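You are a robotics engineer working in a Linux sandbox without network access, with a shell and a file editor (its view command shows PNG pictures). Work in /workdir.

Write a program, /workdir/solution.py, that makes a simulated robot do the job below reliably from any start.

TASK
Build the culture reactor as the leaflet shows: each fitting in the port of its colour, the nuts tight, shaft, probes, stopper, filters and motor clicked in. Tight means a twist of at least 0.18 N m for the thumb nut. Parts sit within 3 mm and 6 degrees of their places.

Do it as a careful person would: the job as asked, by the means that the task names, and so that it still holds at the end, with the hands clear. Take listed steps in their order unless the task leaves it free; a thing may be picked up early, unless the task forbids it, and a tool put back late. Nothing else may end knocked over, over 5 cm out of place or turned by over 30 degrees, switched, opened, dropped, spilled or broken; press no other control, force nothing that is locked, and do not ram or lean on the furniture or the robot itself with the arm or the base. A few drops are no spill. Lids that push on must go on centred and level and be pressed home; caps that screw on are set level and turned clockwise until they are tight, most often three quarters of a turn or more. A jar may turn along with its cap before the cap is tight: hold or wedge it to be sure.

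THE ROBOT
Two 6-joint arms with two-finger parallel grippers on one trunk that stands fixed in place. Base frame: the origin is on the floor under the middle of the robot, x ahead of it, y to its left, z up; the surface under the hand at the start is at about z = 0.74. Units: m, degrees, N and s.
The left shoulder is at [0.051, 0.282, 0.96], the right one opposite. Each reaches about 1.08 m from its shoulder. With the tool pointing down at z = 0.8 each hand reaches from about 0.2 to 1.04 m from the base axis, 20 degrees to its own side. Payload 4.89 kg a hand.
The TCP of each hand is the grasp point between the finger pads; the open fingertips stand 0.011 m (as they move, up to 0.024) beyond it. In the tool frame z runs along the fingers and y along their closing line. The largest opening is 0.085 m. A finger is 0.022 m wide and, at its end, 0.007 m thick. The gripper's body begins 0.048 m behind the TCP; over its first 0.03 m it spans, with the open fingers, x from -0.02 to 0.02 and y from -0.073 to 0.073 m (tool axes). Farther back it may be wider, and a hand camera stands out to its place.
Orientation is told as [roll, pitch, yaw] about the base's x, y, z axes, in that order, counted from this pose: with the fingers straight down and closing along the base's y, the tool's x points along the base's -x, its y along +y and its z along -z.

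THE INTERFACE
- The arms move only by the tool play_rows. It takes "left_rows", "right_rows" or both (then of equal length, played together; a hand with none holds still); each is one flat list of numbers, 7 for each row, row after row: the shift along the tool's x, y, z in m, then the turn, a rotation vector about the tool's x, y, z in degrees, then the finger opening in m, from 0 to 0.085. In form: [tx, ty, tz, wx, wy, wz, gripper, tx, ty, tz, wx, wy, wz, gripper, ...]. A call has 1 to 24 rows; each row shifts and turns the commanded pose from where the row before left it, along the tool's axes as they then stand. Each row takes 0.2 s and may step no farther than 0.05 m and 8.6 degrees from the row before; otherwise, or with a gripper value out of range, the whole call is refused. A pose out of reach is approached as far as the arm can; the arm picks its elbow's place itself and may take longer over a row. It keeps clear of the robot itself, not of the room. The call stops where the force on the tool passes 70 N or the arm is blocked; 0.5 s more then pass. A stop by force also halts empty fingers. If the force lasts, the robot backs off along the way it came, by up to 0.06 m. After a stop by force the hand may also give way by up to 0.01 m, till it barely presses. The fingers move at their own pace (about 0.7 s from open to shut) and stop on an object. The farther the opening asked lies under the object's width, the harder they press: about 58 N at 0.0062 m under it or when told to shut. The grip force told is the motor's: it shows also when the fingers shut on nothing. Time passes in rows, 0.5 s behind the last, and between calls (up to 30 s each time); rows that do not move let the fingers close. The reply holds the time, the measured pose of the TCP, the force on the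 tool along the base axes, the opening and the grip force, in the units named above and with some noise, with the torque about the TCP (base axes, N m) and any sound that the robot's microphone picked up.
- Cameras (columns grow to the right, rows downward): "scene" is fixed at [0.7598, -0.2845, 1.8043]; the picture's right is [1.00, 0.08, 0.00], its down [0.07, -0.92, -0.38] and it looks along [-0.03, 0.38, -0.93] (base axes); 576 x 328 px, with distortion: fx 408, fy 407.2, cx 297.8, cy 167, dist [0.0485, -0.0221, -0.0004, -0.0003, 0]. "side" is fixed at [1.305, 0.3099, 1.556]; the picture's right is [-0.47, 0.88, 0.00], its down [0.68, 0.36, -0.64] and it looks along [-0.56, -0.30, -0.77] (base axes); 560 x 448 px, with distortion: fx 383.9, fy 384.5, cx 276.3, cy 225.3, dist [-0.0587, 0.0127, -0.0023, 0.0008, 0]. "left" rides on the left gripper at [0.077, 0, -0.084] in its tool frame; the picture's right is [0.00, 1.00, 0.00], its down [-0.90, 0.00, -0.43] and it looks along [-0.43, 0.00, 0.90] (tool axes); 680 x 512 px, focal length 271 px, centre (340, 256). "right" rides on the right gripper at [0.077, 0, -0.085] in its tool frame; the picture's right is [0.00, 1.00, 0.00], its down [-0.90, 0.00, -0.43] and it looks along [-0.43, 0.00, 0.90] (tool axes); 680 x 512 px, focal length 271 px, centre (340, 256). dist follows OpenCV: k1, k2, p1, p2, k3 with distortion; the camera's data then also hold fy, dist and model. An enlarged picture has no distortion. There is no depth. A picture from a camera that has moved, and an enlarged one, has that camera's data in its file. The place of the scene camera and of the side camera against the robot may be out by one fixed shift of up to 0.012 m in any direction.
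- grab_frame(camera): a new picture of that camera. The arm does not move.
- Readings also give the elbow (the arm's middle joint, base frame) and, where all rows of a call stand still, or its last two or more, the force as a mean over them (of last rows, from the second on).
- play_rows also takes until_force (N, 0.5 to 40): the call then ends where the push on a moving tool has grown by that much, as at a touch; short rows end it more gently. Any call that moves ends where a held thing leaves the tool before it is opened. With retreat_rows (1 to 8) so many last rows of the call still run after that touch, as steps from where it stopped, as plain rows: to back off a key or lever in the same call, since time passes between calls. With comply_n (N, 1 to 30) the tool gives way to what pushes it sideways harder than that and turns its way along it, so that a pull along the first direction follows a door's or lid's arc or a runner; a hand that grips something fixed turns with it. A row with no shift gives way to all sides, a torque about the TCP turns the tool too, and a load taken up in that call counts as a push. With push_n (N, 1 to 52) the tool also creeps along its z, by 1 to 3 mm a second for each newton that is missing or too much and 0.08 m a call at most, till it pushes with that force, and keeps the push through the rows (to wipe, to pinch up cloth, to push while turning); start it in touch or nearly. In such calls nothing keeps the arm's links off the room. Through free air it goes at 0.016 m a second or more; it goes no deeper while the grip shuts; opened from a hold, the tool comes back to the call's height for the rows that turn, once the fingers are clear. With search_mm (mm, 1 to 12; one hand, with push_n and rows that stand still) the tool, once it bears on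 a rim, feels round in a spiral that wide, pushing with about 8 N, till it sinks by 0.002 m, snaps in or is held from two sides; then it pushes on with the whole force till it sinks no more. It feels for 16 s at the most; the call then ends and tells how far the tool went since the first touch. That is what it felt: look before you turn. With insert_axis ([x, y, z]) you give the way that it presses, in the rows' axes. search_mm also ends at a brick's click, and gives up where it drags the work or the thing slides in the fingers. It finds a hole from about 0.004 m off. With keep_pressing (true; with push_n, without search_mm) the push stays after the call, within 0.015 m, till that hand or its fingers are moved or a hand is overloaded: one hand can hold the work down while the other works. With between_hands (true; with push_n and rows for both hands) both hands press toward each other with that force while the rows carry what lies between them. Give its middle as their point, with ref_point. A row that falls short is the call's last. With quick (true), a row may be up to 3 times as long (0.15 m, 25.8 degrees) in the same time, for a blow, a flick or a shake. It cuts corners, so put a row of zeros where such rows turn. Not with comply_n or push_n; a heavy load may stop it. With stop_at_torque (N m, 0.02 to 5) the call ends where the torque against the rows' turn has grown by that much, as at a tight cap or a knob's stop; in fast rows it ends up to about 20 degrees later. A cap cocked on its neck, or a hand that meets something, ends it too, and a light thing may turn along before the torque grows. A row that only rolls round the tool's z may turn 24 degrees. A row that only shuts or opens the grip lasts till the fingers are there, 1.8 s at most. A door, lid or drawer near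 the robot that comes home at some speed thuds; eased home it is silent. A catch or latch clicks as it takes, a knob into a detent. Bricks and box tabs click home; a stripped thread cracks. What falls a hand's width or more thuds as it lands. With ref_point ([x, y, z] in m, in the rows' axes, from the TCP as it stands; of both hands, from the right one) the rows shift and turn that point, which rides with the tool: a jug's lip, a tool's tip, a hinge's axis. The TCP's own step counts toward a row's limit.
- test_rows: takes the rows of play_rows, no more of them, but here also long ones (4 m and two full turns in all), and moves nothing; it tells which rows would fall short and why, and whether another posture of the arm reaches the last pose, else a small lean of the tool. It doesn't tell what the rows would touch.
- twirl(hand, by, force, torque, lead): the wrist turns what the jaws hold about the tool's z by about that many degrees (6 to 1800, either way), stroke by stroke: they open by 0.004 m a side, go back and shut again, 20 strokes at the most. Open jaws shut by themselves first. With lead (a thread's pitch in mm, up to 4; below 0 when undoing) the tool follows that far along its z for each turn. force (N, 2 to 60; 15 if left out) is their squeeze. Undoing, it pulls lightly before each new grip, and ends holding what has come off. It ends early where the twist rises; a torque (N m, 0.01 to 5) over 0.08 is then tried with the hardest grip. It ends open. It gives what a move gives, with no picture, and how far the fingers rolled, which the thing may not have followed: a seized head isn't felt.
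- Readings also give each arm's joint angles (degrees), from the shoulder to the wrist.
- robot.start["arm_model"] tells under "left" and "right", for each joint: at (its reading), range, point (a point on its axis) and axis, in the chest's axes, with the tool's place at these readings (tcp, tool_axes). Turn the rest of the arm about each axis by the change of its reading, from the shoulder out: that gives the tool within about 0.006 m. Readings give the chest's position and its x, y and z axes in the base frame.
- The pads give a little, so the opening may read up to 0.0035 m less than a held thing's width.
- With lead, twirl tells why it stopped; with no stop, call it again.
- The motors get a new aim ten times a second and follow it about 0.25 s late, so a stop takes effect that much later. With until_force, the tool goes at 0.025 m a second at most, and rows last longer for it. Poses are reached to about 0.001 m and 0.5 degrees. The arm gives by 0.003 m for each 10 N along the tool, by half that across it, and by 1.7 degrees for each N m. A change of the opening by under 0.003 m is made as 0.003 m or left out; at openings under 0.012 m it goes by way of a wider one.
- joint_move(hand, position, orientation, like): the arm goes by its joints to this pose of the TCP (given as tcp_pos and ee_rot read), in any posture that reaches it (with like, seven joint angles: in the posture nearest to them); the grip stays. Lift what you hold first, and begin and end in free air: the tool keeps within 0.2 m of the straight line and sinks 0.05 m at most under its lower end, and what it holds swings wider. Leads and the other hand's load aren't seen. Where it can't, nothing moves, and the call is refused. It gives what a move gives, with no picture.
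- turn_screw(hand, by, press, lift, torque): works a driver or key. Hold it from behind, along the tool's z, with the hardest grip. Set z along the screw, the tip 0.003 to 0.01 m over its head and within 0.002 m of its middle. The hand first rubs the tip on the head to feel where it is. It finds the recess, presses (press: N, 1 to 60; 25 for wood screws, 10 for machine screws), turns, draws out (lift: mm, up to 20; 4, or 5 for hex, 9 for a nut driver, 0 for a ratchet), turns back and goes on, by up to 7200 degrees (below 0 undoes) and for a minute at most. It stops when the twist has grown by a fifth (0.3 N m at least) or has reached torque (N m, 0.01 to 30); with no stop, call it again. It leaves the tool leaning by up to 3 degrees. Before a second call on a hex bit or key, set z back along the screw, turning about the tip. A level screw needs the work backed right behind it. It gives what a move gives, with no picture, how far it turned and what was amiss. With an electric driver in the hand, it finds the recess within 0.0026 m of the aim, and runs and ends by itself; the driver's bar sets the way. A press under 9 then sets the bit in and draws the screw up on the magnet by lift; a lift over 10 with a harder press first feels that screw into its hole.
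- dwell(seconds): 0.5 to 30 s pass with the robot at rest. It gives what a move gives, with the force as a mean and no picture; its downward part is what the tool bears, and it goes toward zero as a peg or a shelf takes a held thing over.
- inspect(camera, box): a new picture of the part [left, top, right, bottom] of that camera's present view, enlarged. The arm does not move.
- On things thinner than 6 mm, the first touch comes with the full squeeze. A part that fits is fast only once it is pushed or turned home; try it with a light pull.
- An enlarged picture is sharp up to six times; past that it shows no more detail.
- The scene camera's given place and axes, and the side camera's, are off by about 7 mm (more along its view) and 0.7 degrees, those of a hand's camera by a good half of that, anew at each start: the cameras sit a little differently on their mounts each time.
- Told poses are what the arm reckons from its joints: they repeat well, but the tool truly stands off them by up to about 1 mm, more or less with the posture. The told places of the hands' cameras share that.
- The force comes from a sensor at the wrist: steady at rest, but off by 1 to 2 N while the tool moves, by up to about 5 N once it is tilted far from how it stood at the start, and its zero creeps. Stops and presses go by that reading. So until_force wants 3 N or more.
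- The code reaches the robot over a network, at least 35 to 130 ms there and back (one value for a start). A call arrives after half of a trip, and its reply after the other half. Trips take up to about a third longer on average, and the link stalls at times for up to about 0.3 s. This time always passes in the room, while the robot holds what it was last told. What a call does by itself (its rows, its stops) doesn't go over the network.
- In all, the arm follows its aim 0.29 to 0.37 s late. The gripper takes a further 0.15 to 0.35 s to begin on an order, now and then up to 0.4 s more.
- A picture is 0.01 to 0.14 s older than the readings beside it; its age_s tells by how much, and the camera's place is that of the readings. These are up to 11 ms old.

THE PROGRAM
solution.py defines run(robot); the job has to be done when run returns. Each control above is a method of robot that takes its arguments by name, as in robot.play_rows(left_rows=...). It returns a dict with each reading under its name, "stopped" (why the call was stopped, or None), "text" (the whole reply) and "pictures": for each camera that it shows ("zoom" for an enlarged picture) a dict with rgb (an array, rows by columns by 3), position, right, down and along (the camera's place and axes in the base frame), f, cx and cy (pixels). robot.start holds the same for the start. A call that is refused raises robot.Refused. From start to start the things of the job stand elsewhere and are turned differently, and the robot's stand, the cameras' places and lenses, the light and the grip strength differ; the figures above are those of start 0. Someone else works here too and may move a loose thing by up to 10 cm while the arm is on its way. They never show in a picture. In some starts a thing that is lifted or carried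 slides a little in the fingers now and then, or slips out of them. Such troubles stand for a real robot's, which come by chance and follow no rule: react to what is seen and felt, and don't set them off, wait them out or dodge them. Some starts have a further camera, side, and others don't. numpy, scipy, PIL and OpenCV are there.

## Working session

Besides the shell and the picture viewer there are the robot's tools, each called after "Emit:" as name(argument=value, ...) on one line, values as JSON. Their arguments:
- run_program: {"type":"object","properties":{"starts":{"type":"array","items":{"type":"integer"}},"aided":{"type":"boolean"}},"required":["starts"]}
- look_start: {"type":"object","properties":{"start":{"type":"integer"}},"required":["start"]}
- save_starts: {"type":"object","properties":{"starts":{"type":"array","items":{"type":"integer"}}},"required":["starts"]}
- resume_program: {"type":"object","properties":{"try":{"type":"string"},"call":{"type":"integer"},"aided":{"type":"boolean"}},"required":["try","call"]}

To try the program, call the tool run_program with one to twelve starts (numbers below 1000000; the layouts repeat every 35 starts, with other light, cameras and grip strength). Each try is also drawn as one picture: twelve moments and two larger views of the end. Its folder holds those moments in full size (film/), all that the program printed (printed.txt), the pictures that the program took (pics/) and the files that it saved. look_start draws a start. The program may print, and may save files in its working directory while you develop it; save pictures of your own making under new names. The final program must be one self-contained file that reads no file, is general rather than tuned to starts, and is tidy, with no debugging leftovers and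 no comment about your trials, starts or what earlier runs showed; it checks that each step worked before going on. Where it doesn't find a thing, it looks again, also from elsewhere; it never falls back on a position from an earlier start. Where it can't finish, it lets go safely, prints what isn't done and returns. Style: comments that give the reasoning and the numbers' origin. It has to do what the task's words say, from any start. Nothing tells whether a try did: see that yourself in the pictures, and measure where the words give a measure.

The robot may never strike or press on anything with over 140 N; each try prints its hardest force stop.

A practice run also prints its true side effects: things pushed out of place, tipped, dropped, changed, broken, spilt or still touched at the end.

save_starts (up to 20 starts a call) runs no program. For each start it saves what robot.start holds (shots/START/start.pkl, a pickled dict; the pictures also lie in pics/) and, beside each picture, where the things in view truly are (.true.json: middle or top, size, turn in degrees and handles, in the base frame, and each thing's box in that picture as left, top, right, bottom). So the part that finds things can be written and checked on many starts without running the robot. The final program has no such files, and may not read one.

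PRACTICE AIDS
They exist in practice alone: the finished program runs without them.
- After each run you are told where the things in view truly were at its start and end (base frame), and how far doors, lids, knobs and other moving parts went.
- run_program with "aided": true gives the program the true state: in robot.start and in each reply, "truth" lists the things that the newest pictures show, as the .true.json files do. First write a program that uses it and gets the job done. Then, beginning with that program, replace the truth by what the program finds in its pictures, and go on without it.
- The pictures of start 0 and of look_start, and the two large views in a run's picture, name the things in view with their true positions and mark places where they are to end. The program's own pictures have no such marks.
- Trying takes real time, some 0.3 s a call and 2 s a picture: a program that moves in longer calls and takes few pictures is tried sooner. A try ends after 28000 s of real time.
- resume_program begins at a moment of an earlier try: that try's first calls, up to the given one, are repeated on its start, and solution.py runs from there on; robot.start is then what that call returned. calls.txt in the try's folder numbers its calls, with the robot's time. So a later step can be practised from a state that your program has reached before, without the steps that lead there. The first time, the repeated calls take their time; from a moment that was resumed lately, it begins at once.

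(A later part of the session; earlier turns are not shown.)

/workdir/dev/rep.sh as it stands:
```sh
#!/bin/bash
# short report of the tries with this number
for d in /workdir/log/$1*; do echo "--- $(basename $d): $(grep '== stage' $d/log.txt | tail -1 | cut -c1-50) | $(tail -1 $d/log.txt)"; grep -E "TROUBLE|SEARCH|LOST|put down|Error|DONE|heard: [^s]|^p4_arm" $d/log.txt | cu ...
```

```bash
cd /workdir; dev/rep.sh 018
```

```text
--- 018_start0:     write('== stage', k, getattr(stage, 'args', [' | 846/1534s end cpu 100 mem 373
148/234s   SEARCH ([0.1, -0.9, -0.9], [0.7, -0.2, 0.3]) [-0.4  1.   1.4] 
175/287s   SEARCH ([0.5, -1.7, -1.3], [1.5, 0.5, 0.4]) [-2.8  0.9  7.5] 
277/494s   SEARCH ([0.0, 0.6, 5.1], [-0.4, -0.2, -0.0]) [2.8 0.4 0.7] 
414/818s   SEARCH ([-1.5, -1.7, 1.2], [1.4, -0.8, 0.4]) [ 6.9 -2.9  7.1] 
581/1048s TROUBLE the filter is not where it was
693/1237s   SEARCH ([0.5, -1.3, 7.6], [0.6, 0.7, -0.6]) [-4.1  6.1  6.5] 
694/1238s TROUBLE the motor did not go in
705/1267s   SEARCH ([-2.3, -2.3, 7.2], [0.4, 0.2, -1.0]) [-4.2  5.2  8.9] 
706/1268s TROUBLE the motor did not go in
706/1268s put down motor [630.0, -155.0, 740.0]
737/1325s   SEARCH ([0.1, 1.3, 7.9], [-0.4, -0.2, -1.1]) [-1.5 -2.5  6.2] 
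738/1326s TROUBLE the motor did not go in
769/1395s   SEARCH ([-0.2, -1.3, 7.6], [0.3, 0.3, -0.2]) [-2.8  5.3  7. ] 
770/1397s TROUBLE the motor did not go in
770/1397s put down motor [630.0, -155.0, 740.0]
801/1444s   SEARCH ([-2.0, 1.9, 8.7], [-1.1, -1.4, -0.6]) [ 1.1 -1.  -1.1] 
802/1446s TROUBLE the motor did not go in
813/1474s   SEARCH ([1.4, -0.7, 7.6], [0.8, -0.1, -1.1]) [-1.5  5.1  5.6] 
814/1476s TROUBLE the motor did not go in
814/1476s put down motor [630.0, -155.0, 740.0]
845/1533s   SEARCH ([-0.6, 0.2, 7.7], [0.4, -0.4, -1.6]) [-0.9  2.9  6.1] 
846/1534s TROUBLE the motor did not go in
p4_arm.Trouble: the motor could not be fitted
--- 018_start22:     write('== stage', k, getattr(stage, 'args', [' | 288/449s end cpu 70 mem 371
92/161s TROUBLE the fingers met something on their way to the steel impeller
232/364s TROUBLE the head plate is not where it was
272/422s TROUBLE there is no way to bring the head plate to its place
272/422s TROUBLE there is no way to bring the head plate to its place
288/449s TROUBLE there is no way to bring the head plate to its place
288/449s TROUBLE there is no way to bring the head plate to its place
288/449s TROUBLE there is no way to bring the head plate to its place
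288/449s TROUBLE there is no way to bring the head plate to its place
p4_arm.Trouble: the head plate could not be fitted
--- 018_start26:     write('== stage', k, getattr(stage, 'args', [' | 891/1604s end cpu 83 mem 370
139/235s TROUBLE the spacer sleeve is not where it was
576/1034s   SEARCH ([-1.5, 0.1, 1.3], [0.2, -1.1, 0.1]) [ 1.3 -0.2  0.6] 
739/1296s   SEARCH ([-1.9, 1.9, 8.2], [-0.7, 0.5, -1.3]) [-2.3 -4.2  5.9] 
740/1297s TROUBLE the motor did not go in
751/1326s   SEARCH ([-1.6, -0.4, 7.3], [0.2, -0.3, 0.5]) [-0.7 -0.1  5.4] 
752/1328s TROUBLE the motor did not go in
752/1328s put down motor [945.0, 400.0, 740.0]
783/1387s   SEARCH ([-2.3, 2.4, 8.0], [-0.6, 0.5, -1.5]) [-3.3 -3.9  6.1] 
784/1389s TROUBLE the motor did not go in
814/1452s   SEARCH ([-4.7, -0.1, 7.1], [1.1, -0.6, -1.1]) [-1.2 -4.1  8.5] 
815/1454s TROUBLE the motor did not go in
815/1454s put down motor [945.0, 400.0, 740.0]
846/1513s   SEARCH ([-2.8, -0.4, 7.7], [0.3, -0.1, -2.4]) [-0.1  1.1  7.6] 
847/1515s TROUBLE the motor did not go in
858/1543s   SEARCH ([0.8, 2.9, 7.6], [-2.1, 0.5, -3.7]) [-1.7 -2.6  5.1] 
859/1544s TROUBLE the motor did not go in
859/1544s put down motor [945.0, 400.0, 740.0]
890/1602s   SEARCH ([-0.8, 0.8, 8.4], [-0.3, 0.3, -1.2]) [-2.9 -2.7  5.9] 
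891/1604s TROUBLE the motor did not go in
p4_arm.Trouble: the motor could not be fitted
--- 018_start3:     write('== stage', k, getattr(stage, 'args', [' | 801/1399s end cpu 75 mem 366
650/1142s   SEARCH ([-2.5, -0.9, 8.0], [0.3, 0.3, -0.4]) [-0.5  1.5  6.3] 
651/1144s TROUBLE the motor did not go in
662/1171s   SEARCH ([-2.3, 1.4, 7.6], [-0.8, -0.2, -0.5]) [ 1.7 -3.5  5.6] 
663/1173s TROUBLE the motor did not go in
663/1173s put down motor [630.0, 280.0, 740.0]
694/1219s   SEARCH ([-0.3, -1.0, 6.6], [0.6, 0.2, -0.6]) [-6.5  4.1 -1.7] heard: snap
695/1220s      heard: pop
695/1220s TROUBLE the motor did not go in
726/1275s   SEARCH ([0.8, -1.1, 6.5], [0.5, 0.9, -0.8]) [-6.3  5.7 -0.7] heard: snap
727/1277s      heard: pop
727/1277s TROUBLE the motor did not go in
727/1277s put down motor [885.0, 400.0, 740.0]
757/1326s   SEARCH ([0.0, -1.0, 6.6], [0.5, 0.6, -0.9]) [-6.9  6.4 -1.6] heard: snap
758/1327s      heard: pop
758/1327s TROUBLE the motor did not go in
769/1349s   SEARCH ([-0.3, -0.5, 6.5], [0.3, 0.6, -0.9]) [-7.2  7.  -2. ] heard: snap
770/1351s      heard: pop
770/1351s TROUBLE the motor did not go in
770/1351s put down motor [885.0, 400.0, 740.0]
800/1398s   SEARCH ([-0.5, -0.6, 7.1], [0.6, 0.5, -0.8]) [-7.8  5.5 -1.7] heard: snap
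801/1399s      heard: pop
801/1399s TROUBLE the motor did not go in
p4_arm.Trouble: the motor could not be fitted
--- 018_start7:     write('== stage', k, getattr(stage, 'args', [' | 829/1442s end cpu 116 mem 365
166/248s TROUBLE the stirrer shaft is not where it was
227/334s TROUBLE the stirrer shaft is not where it was
265/385s put down plastic impeller [675.0, 490.0, 740.0]
332/499s   SEARCH ([0.8, 0.1, -0.9], [0.1, 0.6, 1.5]) [-9.8  7.5  8. ] 
357/537s   SEARCH ([-0.3, -1.0, 4.5], [0.2, 0.0, -1.1]) [ 0.4 -0.7  2.2] 
470/822s   SEARCH ([-0.5, -0.1, 5.3], [0.0, -0.1, 0.0]) [-0.4 -0.6  1. ] 
758/1293s      heard: thud
758/1293s TROUBLE the motor slipped out of the fingers
793/1358s TROUBLE there is no clear way for the hand
796/1367s TROUBLE there is no clear way for the hand
820/1415s TROUBLE there is no clear way for the hand
823/1424s TROUBLE there is no clear way for the hand
826/1433s TROUBLE there is no clear way for the hand
829/1442s TROUBLE there is no clear way for the hand
p4_arm.Trouble: the motor could not be fitted
--- 018_start9:     write('== stage', k, getattr(stage, 'args', [' | 812/1380s end cpu 97 mem 374
261/447s TROUBLE the thumb nut is not where it was
318/527s   SEARCH ([-0.5, -0.2, 5.3], [-0.1, 0.1, 0.1]) [0.3 0.2 0.4] 
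681/1168s TROUBLE the air pipe is not where it was
741/1258s TROUBLE the air pipe is not where it was
770/1304s put down filter [741.9, 211.9, 741.3]
796/1350s TROUBLE there is no way to bring the filter to its place
812/1380s TROUBLE there is no way to bring the filter to its place
812/1380s TROUBLE there is no way to bring the filter to its place
812/1380s TROUBLE there is no way to bring the filter to its place
812/1380s TROUBLE there is no way to bring the filter to its place
p4_arm.Trouble: the filter could not be fitted
```

```bash
cd /workdir; ls; ls dev; wc -l dev/*.py
```

```text
data
dev
log
pics
runs
shots
solution.py
start0
tmp
__pycache__
c1.py
c2.py
c3.py
c4.py
d_survey.py
devrun.py
dv.py
e1.py
e2.py
e3.py
e4.py
e5.py
fake.py
last.sh
lib0.py
lib1.py
mont.py
old_p6.txt
old_p7.txt
p1_kin.py
p2_world.py
p3_vision.py
p4_arm.py
p5_survey.py
p6_hand.py
p7_job.py
rep.sh
showlog.py
side.py
sub.py
t1.py
t2.py
t3.py
t4.py
t5.py
t6.py
t7.py
t8.py
tr.py
vis0.py
    38 dev/c1.py
    43 dev/c2.py
    12 dev/c3.py
    10 dev/c4.py
    18 dev/d_survey.py
    55 dev/devrun.py
    28 dev/dv.py
    18 dev/e1.py
    58 dev/e2.py
    41 dev/e3.py
    35 dev/e4.py
    38 dev/e5.py
    20 dev/fake.py
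    65 dev/lib0.py
    44 dev/lib1.py
    15 dev/mont.py
   177 dev/p1_kin.py
   412 dev/p2_world.py
   199 dev/p3_vision.py
   179 dev/p4_arm.py
   240 dev/p5_survey.py
   332 dev/p6_hand.py
   290 dev/p7_job.py
     4 dev/showlog.py
    23 dev/side.py
     2 dev/sub.py
    15 dev/t1.py
    21 dev/t2.py
    25 dev/t3.py
    18 dev/t4.py
    16 dev/t5.py
     7 dev/t6.py
    39 dev/t7.py
    22 dev/t8.py
     7 dev/tr.py
    34 dev/vis0.py
  2600 total
```

```bash
cd /workdir/dev; cat p1_kin.py p2_world.py
```

```text
import functools
import itertools
import math

import cv2
import numpy as np
from scipy.spatial import ConvexHull, KDTree
from scipy.spatial.transform import Rotation

MM = 0.001
UP = np.array([0.0, 0.0, 1.0])
TABLE = 0.74  # height of the bench, from the task's description


# ---------------------------------------------------------------- poses
# A pose is a 4 x 4 matrix; a stack of them is a path.

def pose(position=(0, 0, 0), rotation=np.eye(3)):
    T = np.eye(4)
    T[:3, :3], T[:3, 3] = rotation, position
    return T


def turn(axis, degrees):
    return Rotation.from_rotvec(np.radians(degrees) * unit(axis)).as_matrix()


def unit(v):
    v = np.asarray(v, float)
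    return v / np.maximum(np.linalg.norm(v, axis=-1, keepdims=True), 1e-12)


def heading(degrees):
    return np.array([math.cos(math.radians(degrees)), math.sin(math.radians(degrees)), 0.0])


def bearing(v):
    return math.degrees(math.atan2(v[1], v[0]))


def angle(a, b):
    return math.degrees(math.acos(np.clip(unit(a) @ unit(b), -1, 1)))


def wrap(degrees):
    return (degrees + 180) % 360 - 180


def inverse(T):
    return pose(-T[:3, :3].T @ T[:3, 3], T[:3, :3].T)


def apply(T, points):
    return np.asarray(points) @ T[:3, :3].T + T[:3, 3]


def shifted(T, by):
    return pose(T[:3, 3] + by, T[:3, :3])


def raised(path, by):
    return path + np.outer([0, 0, by, 0], [0, 0, 0, 1])


def spins(T, angles):
    """The pose turned about its own z by each of the angles."""
    return np.array([T @ pose(rotation=turn(UP, a)) for a in angles])


def standing(x, y, z=TABLE, yaw=0.0):
    return pose((x, y, z), turn(UP, yaw))


def flat_distance(a, b):
    return math.hypot(a[0] - b[0], a[1] - b[1])


def motion(A, B):
    """The shift and the turn (a rotation vector in degrees) from A to B, in A's axes."""
    T = inverse(A) @ B
    return np.r_[T[:3, 3], Rotation.from_matrix(T[:3, :3]).as_rotvec(degrees=True)]


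def line(A, B, step=0.01, degrees=4.0):
    """The poses from A (left out) straight to B."""
    w = Rotation.from_matrix(A[:3, :3].T @ B[:3, :3]).as_rotvec()
    d = B[:3, 3] - A[:3, 3]
    n = max(1, math.ceil(np.linalg.norm(d) / step - 1e-6), math.ceil(np.degrees(np.linalg.norm(w)) / degrees - 1e-6))
    k = np.arange(1, n + 1)[:, None] / n
    path = np.tile(np.eye(4), (n, 1, 1))
    path[:, :3, :3] = A[:3, :3] @ Rotation.from_rotvec(k * w).as_matrix()
    path[:, :3, 3] = A[:3, 3] + k * d
    return path


FINGERS_DOWN = np.diag([-1.0, 1.0, -1.0])  # the tool's axes at roll = pitch = yaw = 0


def hand_axes(yaw, lean=0.0, roll=0.0):
    """Tool axes with the camera looking toward `yaw`. A positive lean swings the fingers the same way, which
    brings the camera underneath; a roll makes one finger lower than the other."""
    return turn(UP, yaw) @ turn((1, 0, 0), roll) @ turn((0, 1, 0), -lean) @ FINGERS_DOWN


def tip_length(opening):
    """How far the fingertips stand beyond the TCP. The fingers swing on 57.5 mm links, which gives the
    11 mm (open) to 24 mm of the robot's description."""
    return math.sqrt(0.0575 ** 2 - (opening / 2 - 0.0057) ** 2) - 0.033


# ---------------------------------------------------------------- arm geometry

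class Linkage:
    """Closed-form kinematics of one arm with the elbow up; lengths as in robot.start["arm_model"]."""
    UPPER, FORE, SIDE, WRIST, TOOL = 0.425, 0.392, 0.134, 0.1, 0.242
    # Turn, shoulder, elbow, wrist pitch, wrist tilt and roll. The elbow stays 14 degrees from straight and the
    # wrist 30 from lined up, where the arm follows badly; the roll ends 3 degrees short of the allowed 170.
    LOW = np.radians([-165, -90, 14, -60, -60, -167])
    HIGH = np.radians([165, 108, 155, 268, 60, 167])

    def __init__(self, foot):
        self.foot = np.asarray(foot, float)
        self.side = -self.SIDE * np.sign(foot[1])  # the wrist sits toward the robot's middle

    def joints(self, path):
        """Joint angles for the poses, and whether each pose is within reach."""
        path = path.reshape(-1, 4, 4)
        W = path[:, :3, 3] - self.TOOL * path[:, :3, 2] - self.foot
        out = np.sqrt(np.maximum(W[:, 0] ** 2 + W[:, 1] ** 2 - self.SIDE ** 2, 1e-6))
        q = np.empty((len(path), 6))
        q[:, 0] = np.arctan2(W[:, 1], W[:, 0]) - np.arctan2(self.side, out)
        M = Rotation.from_euler('z', -q[:, :1]).as_matrix() @ path[:, :3, :3] @ FINGERS_DOWN
        pitch = np.arctan2(M[:, 0, 2], M[:, 2, 2])
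        x, z = out - self.WRIST * np.cos(pitch), W[:, 2] + self.WRIST * np.sin(pitch)
        bend = (x * x + z * z - self.UPPER ** 2 - self.FORE ** 2) / (2 * self.UPPER * self.FORE)
        q[:, 2] = np.arccos(np.clip(bend, -1, 1))
        q[:, 1] = np.arctan2(x, z) - np.arctan2(self.FORE * np.sin(q[:, 2]), self.UPPER + self.FORE * np.cos(q[:, 2]))
        q[:, 3] = q[:, 1] + q[:, 2] - pitch
        q[:, 4] = -np.arcsin(np.clip(M[:, 1, 2], -1, 1))
        q[:, 5] = np.arctan2(M[:, 1, 0], M[:, 1, 1])
        return q, ((q >= self.LOW) & (q <= self.HIGH)).all(1) & (out > 0.2)

    def reaches(self, path):
        q, ok = self.joints(path)
        return bool(ok.all()) and (len(q) < 2 or np.abs(np.diff(q[:, 5])).max() < math.pi)

    def chain(self, q):
        """Elbow, forearm's end, two wrist points and tool pose for rows of joint angles."""
        def in_plane(a):
            return np.stack([np.sin(a), 0 * a, np.cos(a)], 1)
        pitch = q[:, 1] + q[:, 2] - q[:, 3]
        elbow = self.UPPER * in_plane(q[:, 1])
        fore = elbow + self.FORE * in_plane(q[:, 1] + q[:, 2])
        first = fore + [0, self.side, 0]
        second = first + self.WRIST * in_plane(pitch + math.pi / 2)
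        swing = Rotation.from_euler('z', q[:, :1])
        points = [swing.apply(p) + self.foot for p in (elbow, fore, first, second)]
        path = np.tile(np.eye(4), (len(q), 1, 1))
        wrist = Rotation.from_euler('YXZ', np.stack([pitch, q[:, 4], q[:, 5]], 1))
        path[:, :3, :3] = (swing * wrist).as_matrix() @ FINGERS_DOWN
        path[:, :3, 3] = points[3] + self.TOOL * path[:, :3, 2]
        return points, path

    def sweep(self, A, B):
        """The poses from A (left out) to B with all joints moving evenly, so that none passes its limit."""
        (a, b), _ = self.joints(np.stack([A, B]))
        n = max(1, math.ceil(np.abs((b - a) * [3, 3, 3, 1.5, 1.5, 1]).max() / math.radians(4)))
        path = self.chain(a + (b - a) * np.arange(1, n + 1)[:, None] / n)[1]
        path[-1] = B
        return path


LOG = []  # dev
def log(*a):  # dev
    for f in LOG: f(*a)  # dev
def mm(v): return np.round(np.asarray(v) * 1e3, 1).tolist()  # dev
def dm(A, B): m = motion(A, B); return mm(A[:3, :3] @ m[:3]), np.round(A[:3, :3] @ m[3:], 1).tolist()  # dev
from p1_kin import *


# ---------------------------------------------------------------- shapes
# One description of each thing serves to find it in pictures and to keep the hand off it. All sizes are in mm
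# and were measured on the kit with the hand camera; the origin is the middle of the underside, z points up.

def within(points, box, border):
    return ((points > box[0] - border) & (points < box[1] + border)).all(-1)


class Shape:
    def __init__(self, margin=0):
        self.margin = margin * MM  # extra room that the hand leaves it
        self.drums = []    # x, y, bottom, top, radius, inner radius (above 0 for the glass, which hides nothing)
        self.blocks = []   # pose, half sizes
        self.rims = []     # circles that show as edges: x, y, z, radius
        self.flanks = []   # turned faces, which show by their outline: x, y, z0, r0, z1, r1
        self.creases = []  # straight edges: both ends
        self.spots = []    # point, colour

    def turned(self, profile, at=(0, 0)):
        """Adds a turned body from its (height, radius) corners, bottom to top. Blunt corners hardly show."""
        sides = np.diff(profile, axis=0)
        for k, (z, r) in enumerate(profile):
            if k in (0, len(sides)) or angle(sides[k - 1], sides[k]) > 55:
                self.rim(z, r, at)
        for (z0, r0), (z1, r1) in zip(profile, profile[1:]):
            if z1 > z0:
                self.flanks.append(np.array([*at, z0, r0, z1, r1]) * MM)
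                self.drum(z0, z1, min(r0, r1), at)
        return self

    def rim(self, z, r, at=(0, 0)):
        self.rims.append(np.array([*at, z, r]) * MM)
        return self

    def drum(self, bottom, top, r, at=(0, 0), inner=0):
        self.drums.append(np.array([*at, bottom, top, r, inner]) * MM)
        return self

    def block(self, low, high, T=np.eye(4), edges=True):
        low, high = np.array(low) * MM, np.array(high) * MM
        self.blocks.append((T @ pose((low + high) / 2), np.abs(high - low) / 2))
        if edges:
            for axis, a, b in itertools.product(range(3), (0, 1), (0, 1)):
                ends = [np.where(np.roll([e, a, b], axis), high, low) for e in (0, 1)]
                self.creases.append(apply(T, ends))
        return self

    def crease(self, corners, T=np.eye(4)):
        corners = apply(T, np.array(corners) * MM)
        self.creases += [corners[k:k + 2] for k in range(len(corners) - 1)]
        return self

    def spot(self, colour, z, r=0, at=(0, 0), count=1):
        for a in np.arange(count) * 360 / count:
            self.spots.append(((np.array([*at, z]) + r * heading(a)) * MM, colour))
        return self

    def add(self, other, T):
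        """Adds another shape that stands upright in the pose T."""
        def moved(x, y, z):
            return apply(T, (x, y, z))
        self.drums += [np.r_[moved(*d[:3]), d[3] + T[2, 3], d[4:]] for d in other.drums]
        self.rims += [np.r_[moved(*rim[:3]), rim[3]] for rim in other.rims]
        self.flanks += [np.r_[moved(*f[:3]), f[3], f[4] + T[2, 3], f[5]] for f in other.flanks]
        self.blocks += [(T @ B, half) for B, half in other.blocks]
        self.creases += [apply(T, ends) for ends in other.creases]
        self.spots += [(apply(T, point), colour) for point, colour in other.spots]

    def pieces(self):
        """Points all over the surface of each drum and block, closer together on the thinner ones."""
        def spread(a, b, gap):
            return np.linspace(a, b, max(2, math.ceil((b - a) / gap) + 1))
        points = []
        for x, y, bottom, top, r, inner in self.drums:
            gap = np.clip(r / 2, 4 * MM, 14 * MM)
            rings = [(z, r) for z in spread(bottom, top, gap)] + [(z, inner or r / 2) for z in (bottom, top)]
            points.append(np.array([(x + s * math.cos(a), y + s * math.sin(a), z)
                                    for z, s in rings for a in spread(0, 2 * math.pi, gap / s)[1:]]))
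        for T, half in self.blocks:
            gap = np.clip(half.min(), 4 * MM, 14 * MM)
            grid = np.stack(np.meshgrid(*[spread(-h, h, gap) for h in half]), -1).reshape(-1, 3)
            points.append(apply(T, grid[(np.abs(grid) > half - 1e-6).any(1)]))
        return points

    def skin(self):
        return np.concatenate(self.pieces)

    def box(self):
        return np.array([self.skin.min(0), self.skin.max(0)])

    def ball(self):
        """Middle and radius of a ball round the shape."""
        return self.box.mean(0), np.linalg.norm(self.skin - self.box.mean(0), axis=1).max()

    def distance(self, points, cap):
        """Distance from the surface, up to `cap`; below 0 inside."""
        distance, near = np.full(len(points), cap), within(points, self.box, cap)
        points = points[near]
        excess = [np.abs(apply(inverse(T), points)) - half for T, half in self.blocks]
        for x, y, bottom, top, r, inner in self.drums:
            out = np.hypot(points[:, 0] - x, points[:, 1] - y)
            across = np.maximum(out - r, inner - out) if inner else out - r
            excess.append(np.stack([across, np.maximum(bottom - points[:, 2], points[:, 2] - top)], 1))
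        each = [np.linalg.norm(np.maximum(e, 0), axis=1) + np.minimum(e.max(1), 0) for e in excess]
        distance[near] = np.minimum(np.min(each, 0), cap)
        return distance

    def hides(self, points, eye, slack):
        """Which points lie behind the shape, shrunk by `slack`, as seen from the eye."""
        def slab(start, ray, low, high):
            ray = np.where(np.abs(ray) < 1e-9, 1e-9, ray)
            a, b = (low - start) / ray, (high - start) / ray
            return np.minimum(a, b), np.maximum(a, b)
        ray, hidden = eye - points, np.zeros(len(points), bool)
        for T, half in self.blocks:
            enter, leave = slab(apply(inverse(T), points), ray @ T[:3, :3], slack - half, half - slack)
            enter, leave = enter.max(1), leave.min(1)
            hidden |= (np.maximum(enter, 0) < leave) & (leave < 1)  # a block round the eye is the camera's housing
        drums = np.array([d for d in self.drums if not d[5]])
        if len(drums):
            x, y, bottom, top, r, _ = drums.T
            dx, dy, flat = points[:, :1] - x, points[:, 1:2] - y, (ray[:, :2] ** 2).sum(1, keepdims=True) + 1e-12
            nearest = -(dx * ray[:, :1] + dy * ray[:, 1:2]) / flat
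            half = np.sqrt(np.maximum(nearest ** 2 - (dx * dx + dy * dy - (r - slack) ** 2) / flat, 0))
            enter, leave = slab(points[:, 2:], ray[:, 2:], bottom + slack, top - slack)
            enter, leave = np.maximum(enter, nearest - half), np.minimum(leave, nearest + half)
            hidden |= (np.maximum(enter, 0) < np.minimum(leave, 1)).any(1)
        return hidden

    def outline(self, eye, gap):
        """Points, `gap` apart, on all lines that may show as edges from the eye, and the lines' directions."""
        def middles(length):
            n = max(1, round(length / gap))
            return (np.arange(n)[:, None] + 0.5) / n
        points, ways, lines = [], [], list(self.creases)
        for x, y, z, r in self.rims:
            a = 2 * math.pi * middles(max(2 * math.pi * r, 8 * gap))
            points.append(np.hstack([x + r * np.cos(a), y + r * np.sin(a), z + 0 * a]))
            ways.append(np.hstack([-np.sin(a), np.cos(a), 0 * a]))
        for x, y, z0, r0, z1, r1 in self.flanks:
            toward = eye - (x, y, z0)
            grazing = (r0 + (r1 - r0) / (z1 - z0) * toward[2]) / max(math.hypot(*toward[:2]), 1e-6)
            if abs(grazing) < 0.95:
                for sign in (1, -1):
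                    out = heading(bearing(toward) + sign * math.degrees(math.acos(grazing)))
                    lines.append([(x, y, z0) + r0 * out, (x, y, z1) + r1 * out])
        for k, (a, b) in enumerate(lines):  # flanks show against the background, so they get twice the points
            points.append(a + (b - a) * middles(np.linalg.norm(b - a) * (1 if k < len(self.creases) else 2)))
            ways.append(np.tile(unit(b - a), (len(points[-1]), 1)))
        return np.concatenate(points), np.concatenate(ways)


STUD_CIRCLE, STUD_ANGLES = 74, (90, 215, 325)  # uneven, so that the head plate fits one way only
PORT_CIRCLE = 36
PORTS = {'red': 0, 'blue': 60, 'yellow': 120, 'green': 180, 'orange': 240, 'black': 300}
BEARING_FLOOR, BEARING_TOP, VESSEL_TOP, STUD_TOP = 27, 45, 110, 132
VESSEL_OUTSIDE, VESSEL_INSIDE = 56, 48.8
PLATE_TOP, COLLAR_TOP, BOSS_TOP = 6, 13, 24


def round_about(radius, degrees):
    return radius * heading(degrees)[:2]


def base_shape():
    shape = Shape().block((-85, -90, 0), (85, 90, 20)).drum(20, 32, 62, inner=VESSEL_INSIDE)
    shape.drum(20, VESSEL_TOP, VESSEL_OUTSIDE, inner=VESSEL_INSIDE)
    shape.rim(VESSEL_TOP, VESSEL_OUTSIDE).rim(VESSEL_TOP, VESSEL_INSIDE).spot('gasket', VESSEL_TOP, 52.4, count=16)
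    shape.drum(20, BEARING_TOP, 11).rim(BEARING_TOP, 11)
    for a in STUD_ANGLES:
        stud = [(20, 6), (VESSEL_TOP, 6), (VESSEL_TOP, 3), (STUD_TOP - 1, 3), (STUD_TOP, 2)]
        shape.turned(stud, round_about(STUD_CIRCLE, a))
    return shape


def plate_shape():
    shape = Shape().drum(0, PLATE_TOP, 62).turned([(PLATE_TOP, 16), (BOSS_TOP - 1.5, 16), (BOSS_TOP, 14.5)])
    shape.rim(BOSS_TOP - 1.5, 16).rim(BOSS_TOP, 5.3)
    for a in STUD_ANGLES:
        shape.rim(PLATE_TOP, 3.45, round_about(STUD_CIRCLE, a))
        for out, r in ((35, 39), (58, 24), (STUD_CIRCLE, 14)):
            shape.drum(0, PLATE_TOP, r, round_about(out, a))
    for colour, a in PORTS.items():
        at = round_about(PORT_CIRCLE, a)
        shape.turned([(PLATE_TOP, 10), (COLLAR_TOP, 10)], at).rim(COLLAR_TOP, 7.5, at)
        shape.spot(colour, COLLAR_TOP, 8.5, at, 4)
    return shape


def impeller_shape(blades, blade):
    shape = Shape().rim(19, 9).rim(19, 5.5).drum(0, 19, 9).drum(0, 10, 20, inner=9)
    for a in np.arange(blades) * 360 / blades:
        shape.crease(blade, pose(rotation=turn(UP, a)))
    return shape


def probe_shape(stem, colour):
    head = [(0, 6), (0, 9), (32, 9), (34, 7), (34, 4.5), (40, 4.5)]
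    shape = Shape().turned([(0, 4), (2, 6), *[(stem + z, r) for z, r in head]])
    return shape.rim(stem + 1.8, 9).rim(stem + 6, 9).rim(stem + 32, 9).spot(colour, stem + 34, 7, count=4)


def leaflet_shape():
    """An A3 sheet on a stand, leaning back by 30 degrees; the origin is the middle of its lower edge."""
    shape = Shape(margin=15).block((-210, 0, 0), (210, 1, 300), pose(rotation=turn((1, 0, 0), -30)))
    return shape.block((-210, 150, 0), (210, 191, 250), edges=False)


@functools.lru_cache(maxsize=None)
def hand_shape(opening):
    """The gripper in the tool's frame, for an opening in whole mm; measured with the other hand's camera."""
    inner, tip = opening / 2, tip_length(opening * MM) / MM
    wide, shape = max(66, inner + 31), Shape().drum(-200, -100, 41)
    box = functools.partial(shape.block, edges=False)
    box((-20, -wide, -88), (20, wide, -62))        # knuckles
    box((-30, -41, -105), (30, 41, -56))           # housing
    box((-20, -25, -62), (20, 25, -48))            # palm
    box((-57, -17, -125), (-35, 17, -84))          # socket for the lead
    box((58, -16, -121), (100, 16, -79))           # camera
    box((35, -7, -131), (65, 7, -103))             # its stalk
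    for side in (1, -1):
        box((-11, side * inner, tip - 37.5), (11, side * (inner + 7.5), tip))
        box((-18, side * (inner + 1), -62), (18, side * (inner + 16), tip - 39))
        back = np.array([(0, inner + 13, tip - 6), (0, inner + 30, tip - 48), (0, wide, -62)]) * (1, side, 1)
        for a, b, half in zip(back, back[1:], (12, 15)):  # the finger's slanting back and the link behind it
            along = unit(a - b)
            axes = np.stack([(1, 0, 0), np.cross(along, (1, 0, 0)), along], 1)
            box((-half, 0, 0), (half, -12 * side, np.linalg.norm(a - b)), pose(b * MM, axes))
    return shape


class Kind:
    """A kind of part. It is `width` wide where the pads hold it, and the fingertips reach down to one of the
    heights `lows`, the first if there is room. The hand may lean by up to `lean` when it puts the part in.
    `period` is the turn about its axis after which it looks the same (0: any turn); `tilt` is that of its axis
    as the kit is laid out."""

    def __init__(self, shape, width, lows, lean=0, period=0, tilt=0, count=1):
        self.shape, self.lean, self.period, self.tilt, self.count = shape, lean, period, tilt, count
        self.width, self.lows, self.keyed = width * MM, np.array(lows) * MM, period == 360
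        self.length = shape.skin[:, 2].max()

    def rests(self):
        """The poses in which it stays on a level top, with its middle over the origin: on each side of its
        profile's hull that it would have to be tipped off by 10 degrees or more."""
        drums = np.array(self.shape.drums)
        weights = (drums[:, 3] - drums[:, 2]) * drums[:, 4] ** 2
        centre = np.array([0, np.average(drums[:, 2:4].mean(1), weights=weights)])
        corners = np.array([(side * r, z) for _, _, *ends, r, _ in drums for z in ends for side in (1, -1)])
        hull, poses = ConvexHull(corners), []
        for ends, (across, along, offset) in zip(hull.simplices, hull.equations):
            height = -(centre[1] * along + offset)
            spread = (corners[ends] - centre) @ (along, -across)
            if across > -1e-6 and min(spread.max(), -spread.min()) > height * math.tan(math.radians(10)):
                R = turn((0, 1, 0), math.degrees(math.atan2(across, -along)))
                poses.append(pose((-R[0, 2] * self.length / 2, 0, -offset), R))
        return poses


def shaft_shape():
    return Shape().turned([(0, 3.6), (1.5, 5), (119.5, 5), (121, 3.6)]).rim(119.5, 5)


def filter_shape():
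    profile = [(0, 1.7), (2, 3), (9, 3), (9.4, 4), (12, 12.5), (21, 12.5), (23.6, 4), (24, 3), (31, 2.5)]
    return Shape().turned(profile).rim(15.5, 12.5).rim(17.5, 12.5)


def stopper_shape():
    return Shape().turned([(0, 4), (2, 6), (14, 6), (14, 9), (32.5, 9), (34, 7.5)]).rim(16, 9).rim(20, 9)


def condenser_shape():
    shape = Shape().turned([(0, 4), (2, 6), (40, 6), (40, 9), (56, 9), (56, 11), (73, 11), (73, 7.5), (86, 7.5)])
    return shape.rim(86, 4.5).spot('orange', 86, 6, count=4)


def air_pipe_shape():
    shape = Shape().turned([(0, 4), (2, 6), (75, 6), (75, 9), (91, 9), (91, 7.5), (121, 7.5)])
    return shape.rim(108, 7.5).rim(121, 4.5).spot('green', 121, 6, count=4)


def motor_shape():
    shape = Shape().turned([(0, 19.3), (78, 19.3), (80, 17.3), (80, 8), (83, 8)])
    return shape.rim(32, 19.3).rim(52.5, 19.3).rim(65, 19.3).rim(80, 17.3)


KINDS = {
    'stirrer shaft': Kind(shaft_shape(), 10, (94, 102), lean=60),
    'steel impeller': Kind(impeller_shape(6, [(10, 0, 10), (20, 0, 10), (20, 0, 0)]), 18, (11.5,), period=60),
    'spacer sleeve': Kind(Shape().turned([(0, 8.5), (20, 8.5)]).rim(20, 7), 17, (4,)),
    'plastic impeller': Kind(impeller_shape(3, [(9, -4.5, 9), (20, -4.5, 9), (20, 4.5, 1), (9, 4.5, 1)]), 18, (11.5,),
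                             period=120),
    'head plate': Kind(plate_shape(), 32, (12.5,), lean=45, period=360),
    'thumb nut': Kind(Shape().turned([(0, 7.5), (6, 7.5), (6, 13), (18, 13)]).rim(18, 3.4), 26, (5,), count=3),
    'drive coupling': Kind(Shape().turned([(0, 10), (18, 10)]).rim(18, 6.8), 20, (4.5,)),
    'blanking stopper': Kind(stopper_shape(), 18, (13, 16, 19), lean=60, tilt=90),
    'temperature probe': Kind(probe_shape(60, 'yellow'), 18, (74, 80), lean=60),
    'oxygen probe': Kind(probe_shape(70, 'blue'), 18, (84, 90), lean=60),
    'acidity probe': Kind(probe_shape(70, 'red'), 18, (84, 90), lean=60),
    'vent condenser': Kind(condenser_shape(), 22, (55, 61), lean=60),
    'air pipe': Kind(air_pipe_shape(), 15, (96, 104), lean=60),
    'filter': Kind(filter_shape(), 25, (6, 9, 12.5), lean=60, tilt=90, count=2),
    'motor': Kind(motor_shape(), 38.6, (36, 56), tilt=90),
}

# The rack's two rows of holes, 47 mm apart; the parts in them stand 4 mm above the bench.
RACK = {'stirrer shaft': (46, 23.5), 'air pipe': (0, 23.5), 'oxygen probe': (-46, 23.5),
        'temperature probe': (46, -23.5), 'acidity probe': (0, -23.5), 'vent condenser': (-46, -23.5)}
RACK_FLOOR, RACK_TOP = 4, 38
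HOLDER_TOP, HOLDER_HOLES = 18, ((-42, 6.5), (0, 3.5), (42, 3.5))


def holder_shape():
    shape = Shape().block((-62, -20, 0), (62, 20, HOLDER_TOP))
    for x, r in HOLDER_HOLES:
        shape.rim(HOLDER_TOP, r, (x, 0))
    return shape


# ---------------------------------------------------------------- what stands where

class Thing:
    def __init__(self, name, shape, T=np.eye(4), carrier=None, lost=False):
        self.name, self.shape, self.T, self.kind = name, shape, T, KINDS.get(name)
        self.carrier = carrier  # the thing that it sits in and moves with
        self.lost = lost  # whether it has to be looked for

    @property
    def middle(self):
        return apply(self.T, self.shape.ball[0])

    def moved(self, T):
        return Thing(self.name, self.shape, T)


def rack_place(name):
    return pose(np.array([*RACK[name], RACK_FLOOR]) * MM)


class World:
    """All things begin as lost, on the floor under the robot where they are in nothing's way."""

    def __init__(self):
        beam = Shape(margin=20).block((-100, -550, 800), (160, 550, 1000), edges=False)  # carries the two arms
        rack = Thing('rack', Shape().block((-68, -44, 0), (68, 44, RACK_TOP)), lost=True)
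        furniture = {'base': base_shape(), 'leaflet': leaflet_shape(), 'holder': holder_shape()}
        self.things = [Thing('robot', beam), rack, *[Thing(name, shape, lost=True) for name, shape in furniture.items()]]
        for name, kind in KINDS.items():
            self.things += [Thing(name, kind.shape, rack_place(name), rack) if name in RACK else
                            Thing(name, kind.shape, lost=True) for _ in range(kind.count)]
        self.bench = None  # corners of the bench's top

    def named(self, name):
        return [t for t in self.things if t.name == name]

    def one(self, name):
        return self.named(name)[0]

    def laden(self, thing):
        """The thing and all that it carries."""
        return [thing, *[t for other in self.things if other.carrier is thing for t in self.laden(other)]]

    def whole(self, thing):
        """A copy of the thing in one piece with all that it carries, and the things that are not part of it."""
        shape, parts = Shape(), self.laden(thing)
        for part in parts:
            shape.add(part.shape, inverse(thing.T) @ part.T)
        return Thing(thing.name, shape, thing.T), self.apart_from(*parts)

    def move(self, thing, T):
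        change = T @ inverse(thing.T)
        for part in self.laden(thing):
            part.T = change @ part.T

    def apart_from(self, *things):
        return [t for t in self.things if t not in things]

    def near(self, points, reach, ignore):
        box = np.array([points.min(0), points.max(0)])
        return [t for t in self.apart_from(*ignore) if within(t.middle, box, t.shape.ball[1] + t.shape.margin + reach)]

    def clearance(self, points, ignore, cap):
        """Distance of each point from the nearest thing, up to `cap`. The bench's height is known better than
        the things' places, so it is counted as 2 mm farther off."""
        flat = points.reshape(-1, 3)
        room = np.minimum(flat[:, 2] - TABLE + 2 * MM, cap)
        for thing in self.near(flat, cap, ignore):
            margin = thing.shape.margin
            room = np.minimum(room, thing.shape.distance(apply(inverse(thing.T), flat), cap + margin) - margin)
        return room.reshape(points.shape[:-1])

    def room(self, shape, path, ignore, cap=0.02):
        """The least clearance of the shape in each of the poses."""
        skins = shape.skin @ path[:, :3, :3].transpose(0, 2, 1) + path[:, None, :3, 3]
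        room = self.clearance(skins, ignore, cap).min(1)
        slim = [apply(t.T, t.shape.skin) for t in self.near(skins.reshape(-1, 3), cap, ignore) if not t.shape.margin]
        if slim:  # a stud could pass between the shape's points, so the things' points are tried as well
            slim = np.concatenate(slim)
            for k, (T, skin) in enumerate(zip(path, skins)):
                points = slim[within(slim, (skin.min(0), skin.max(0)), cap)]
                if len(points) and room[k] > 0:
                    room[k] = min(room[k], shape.distance(apply(inverse(T), points), cap).min())
        return room
```

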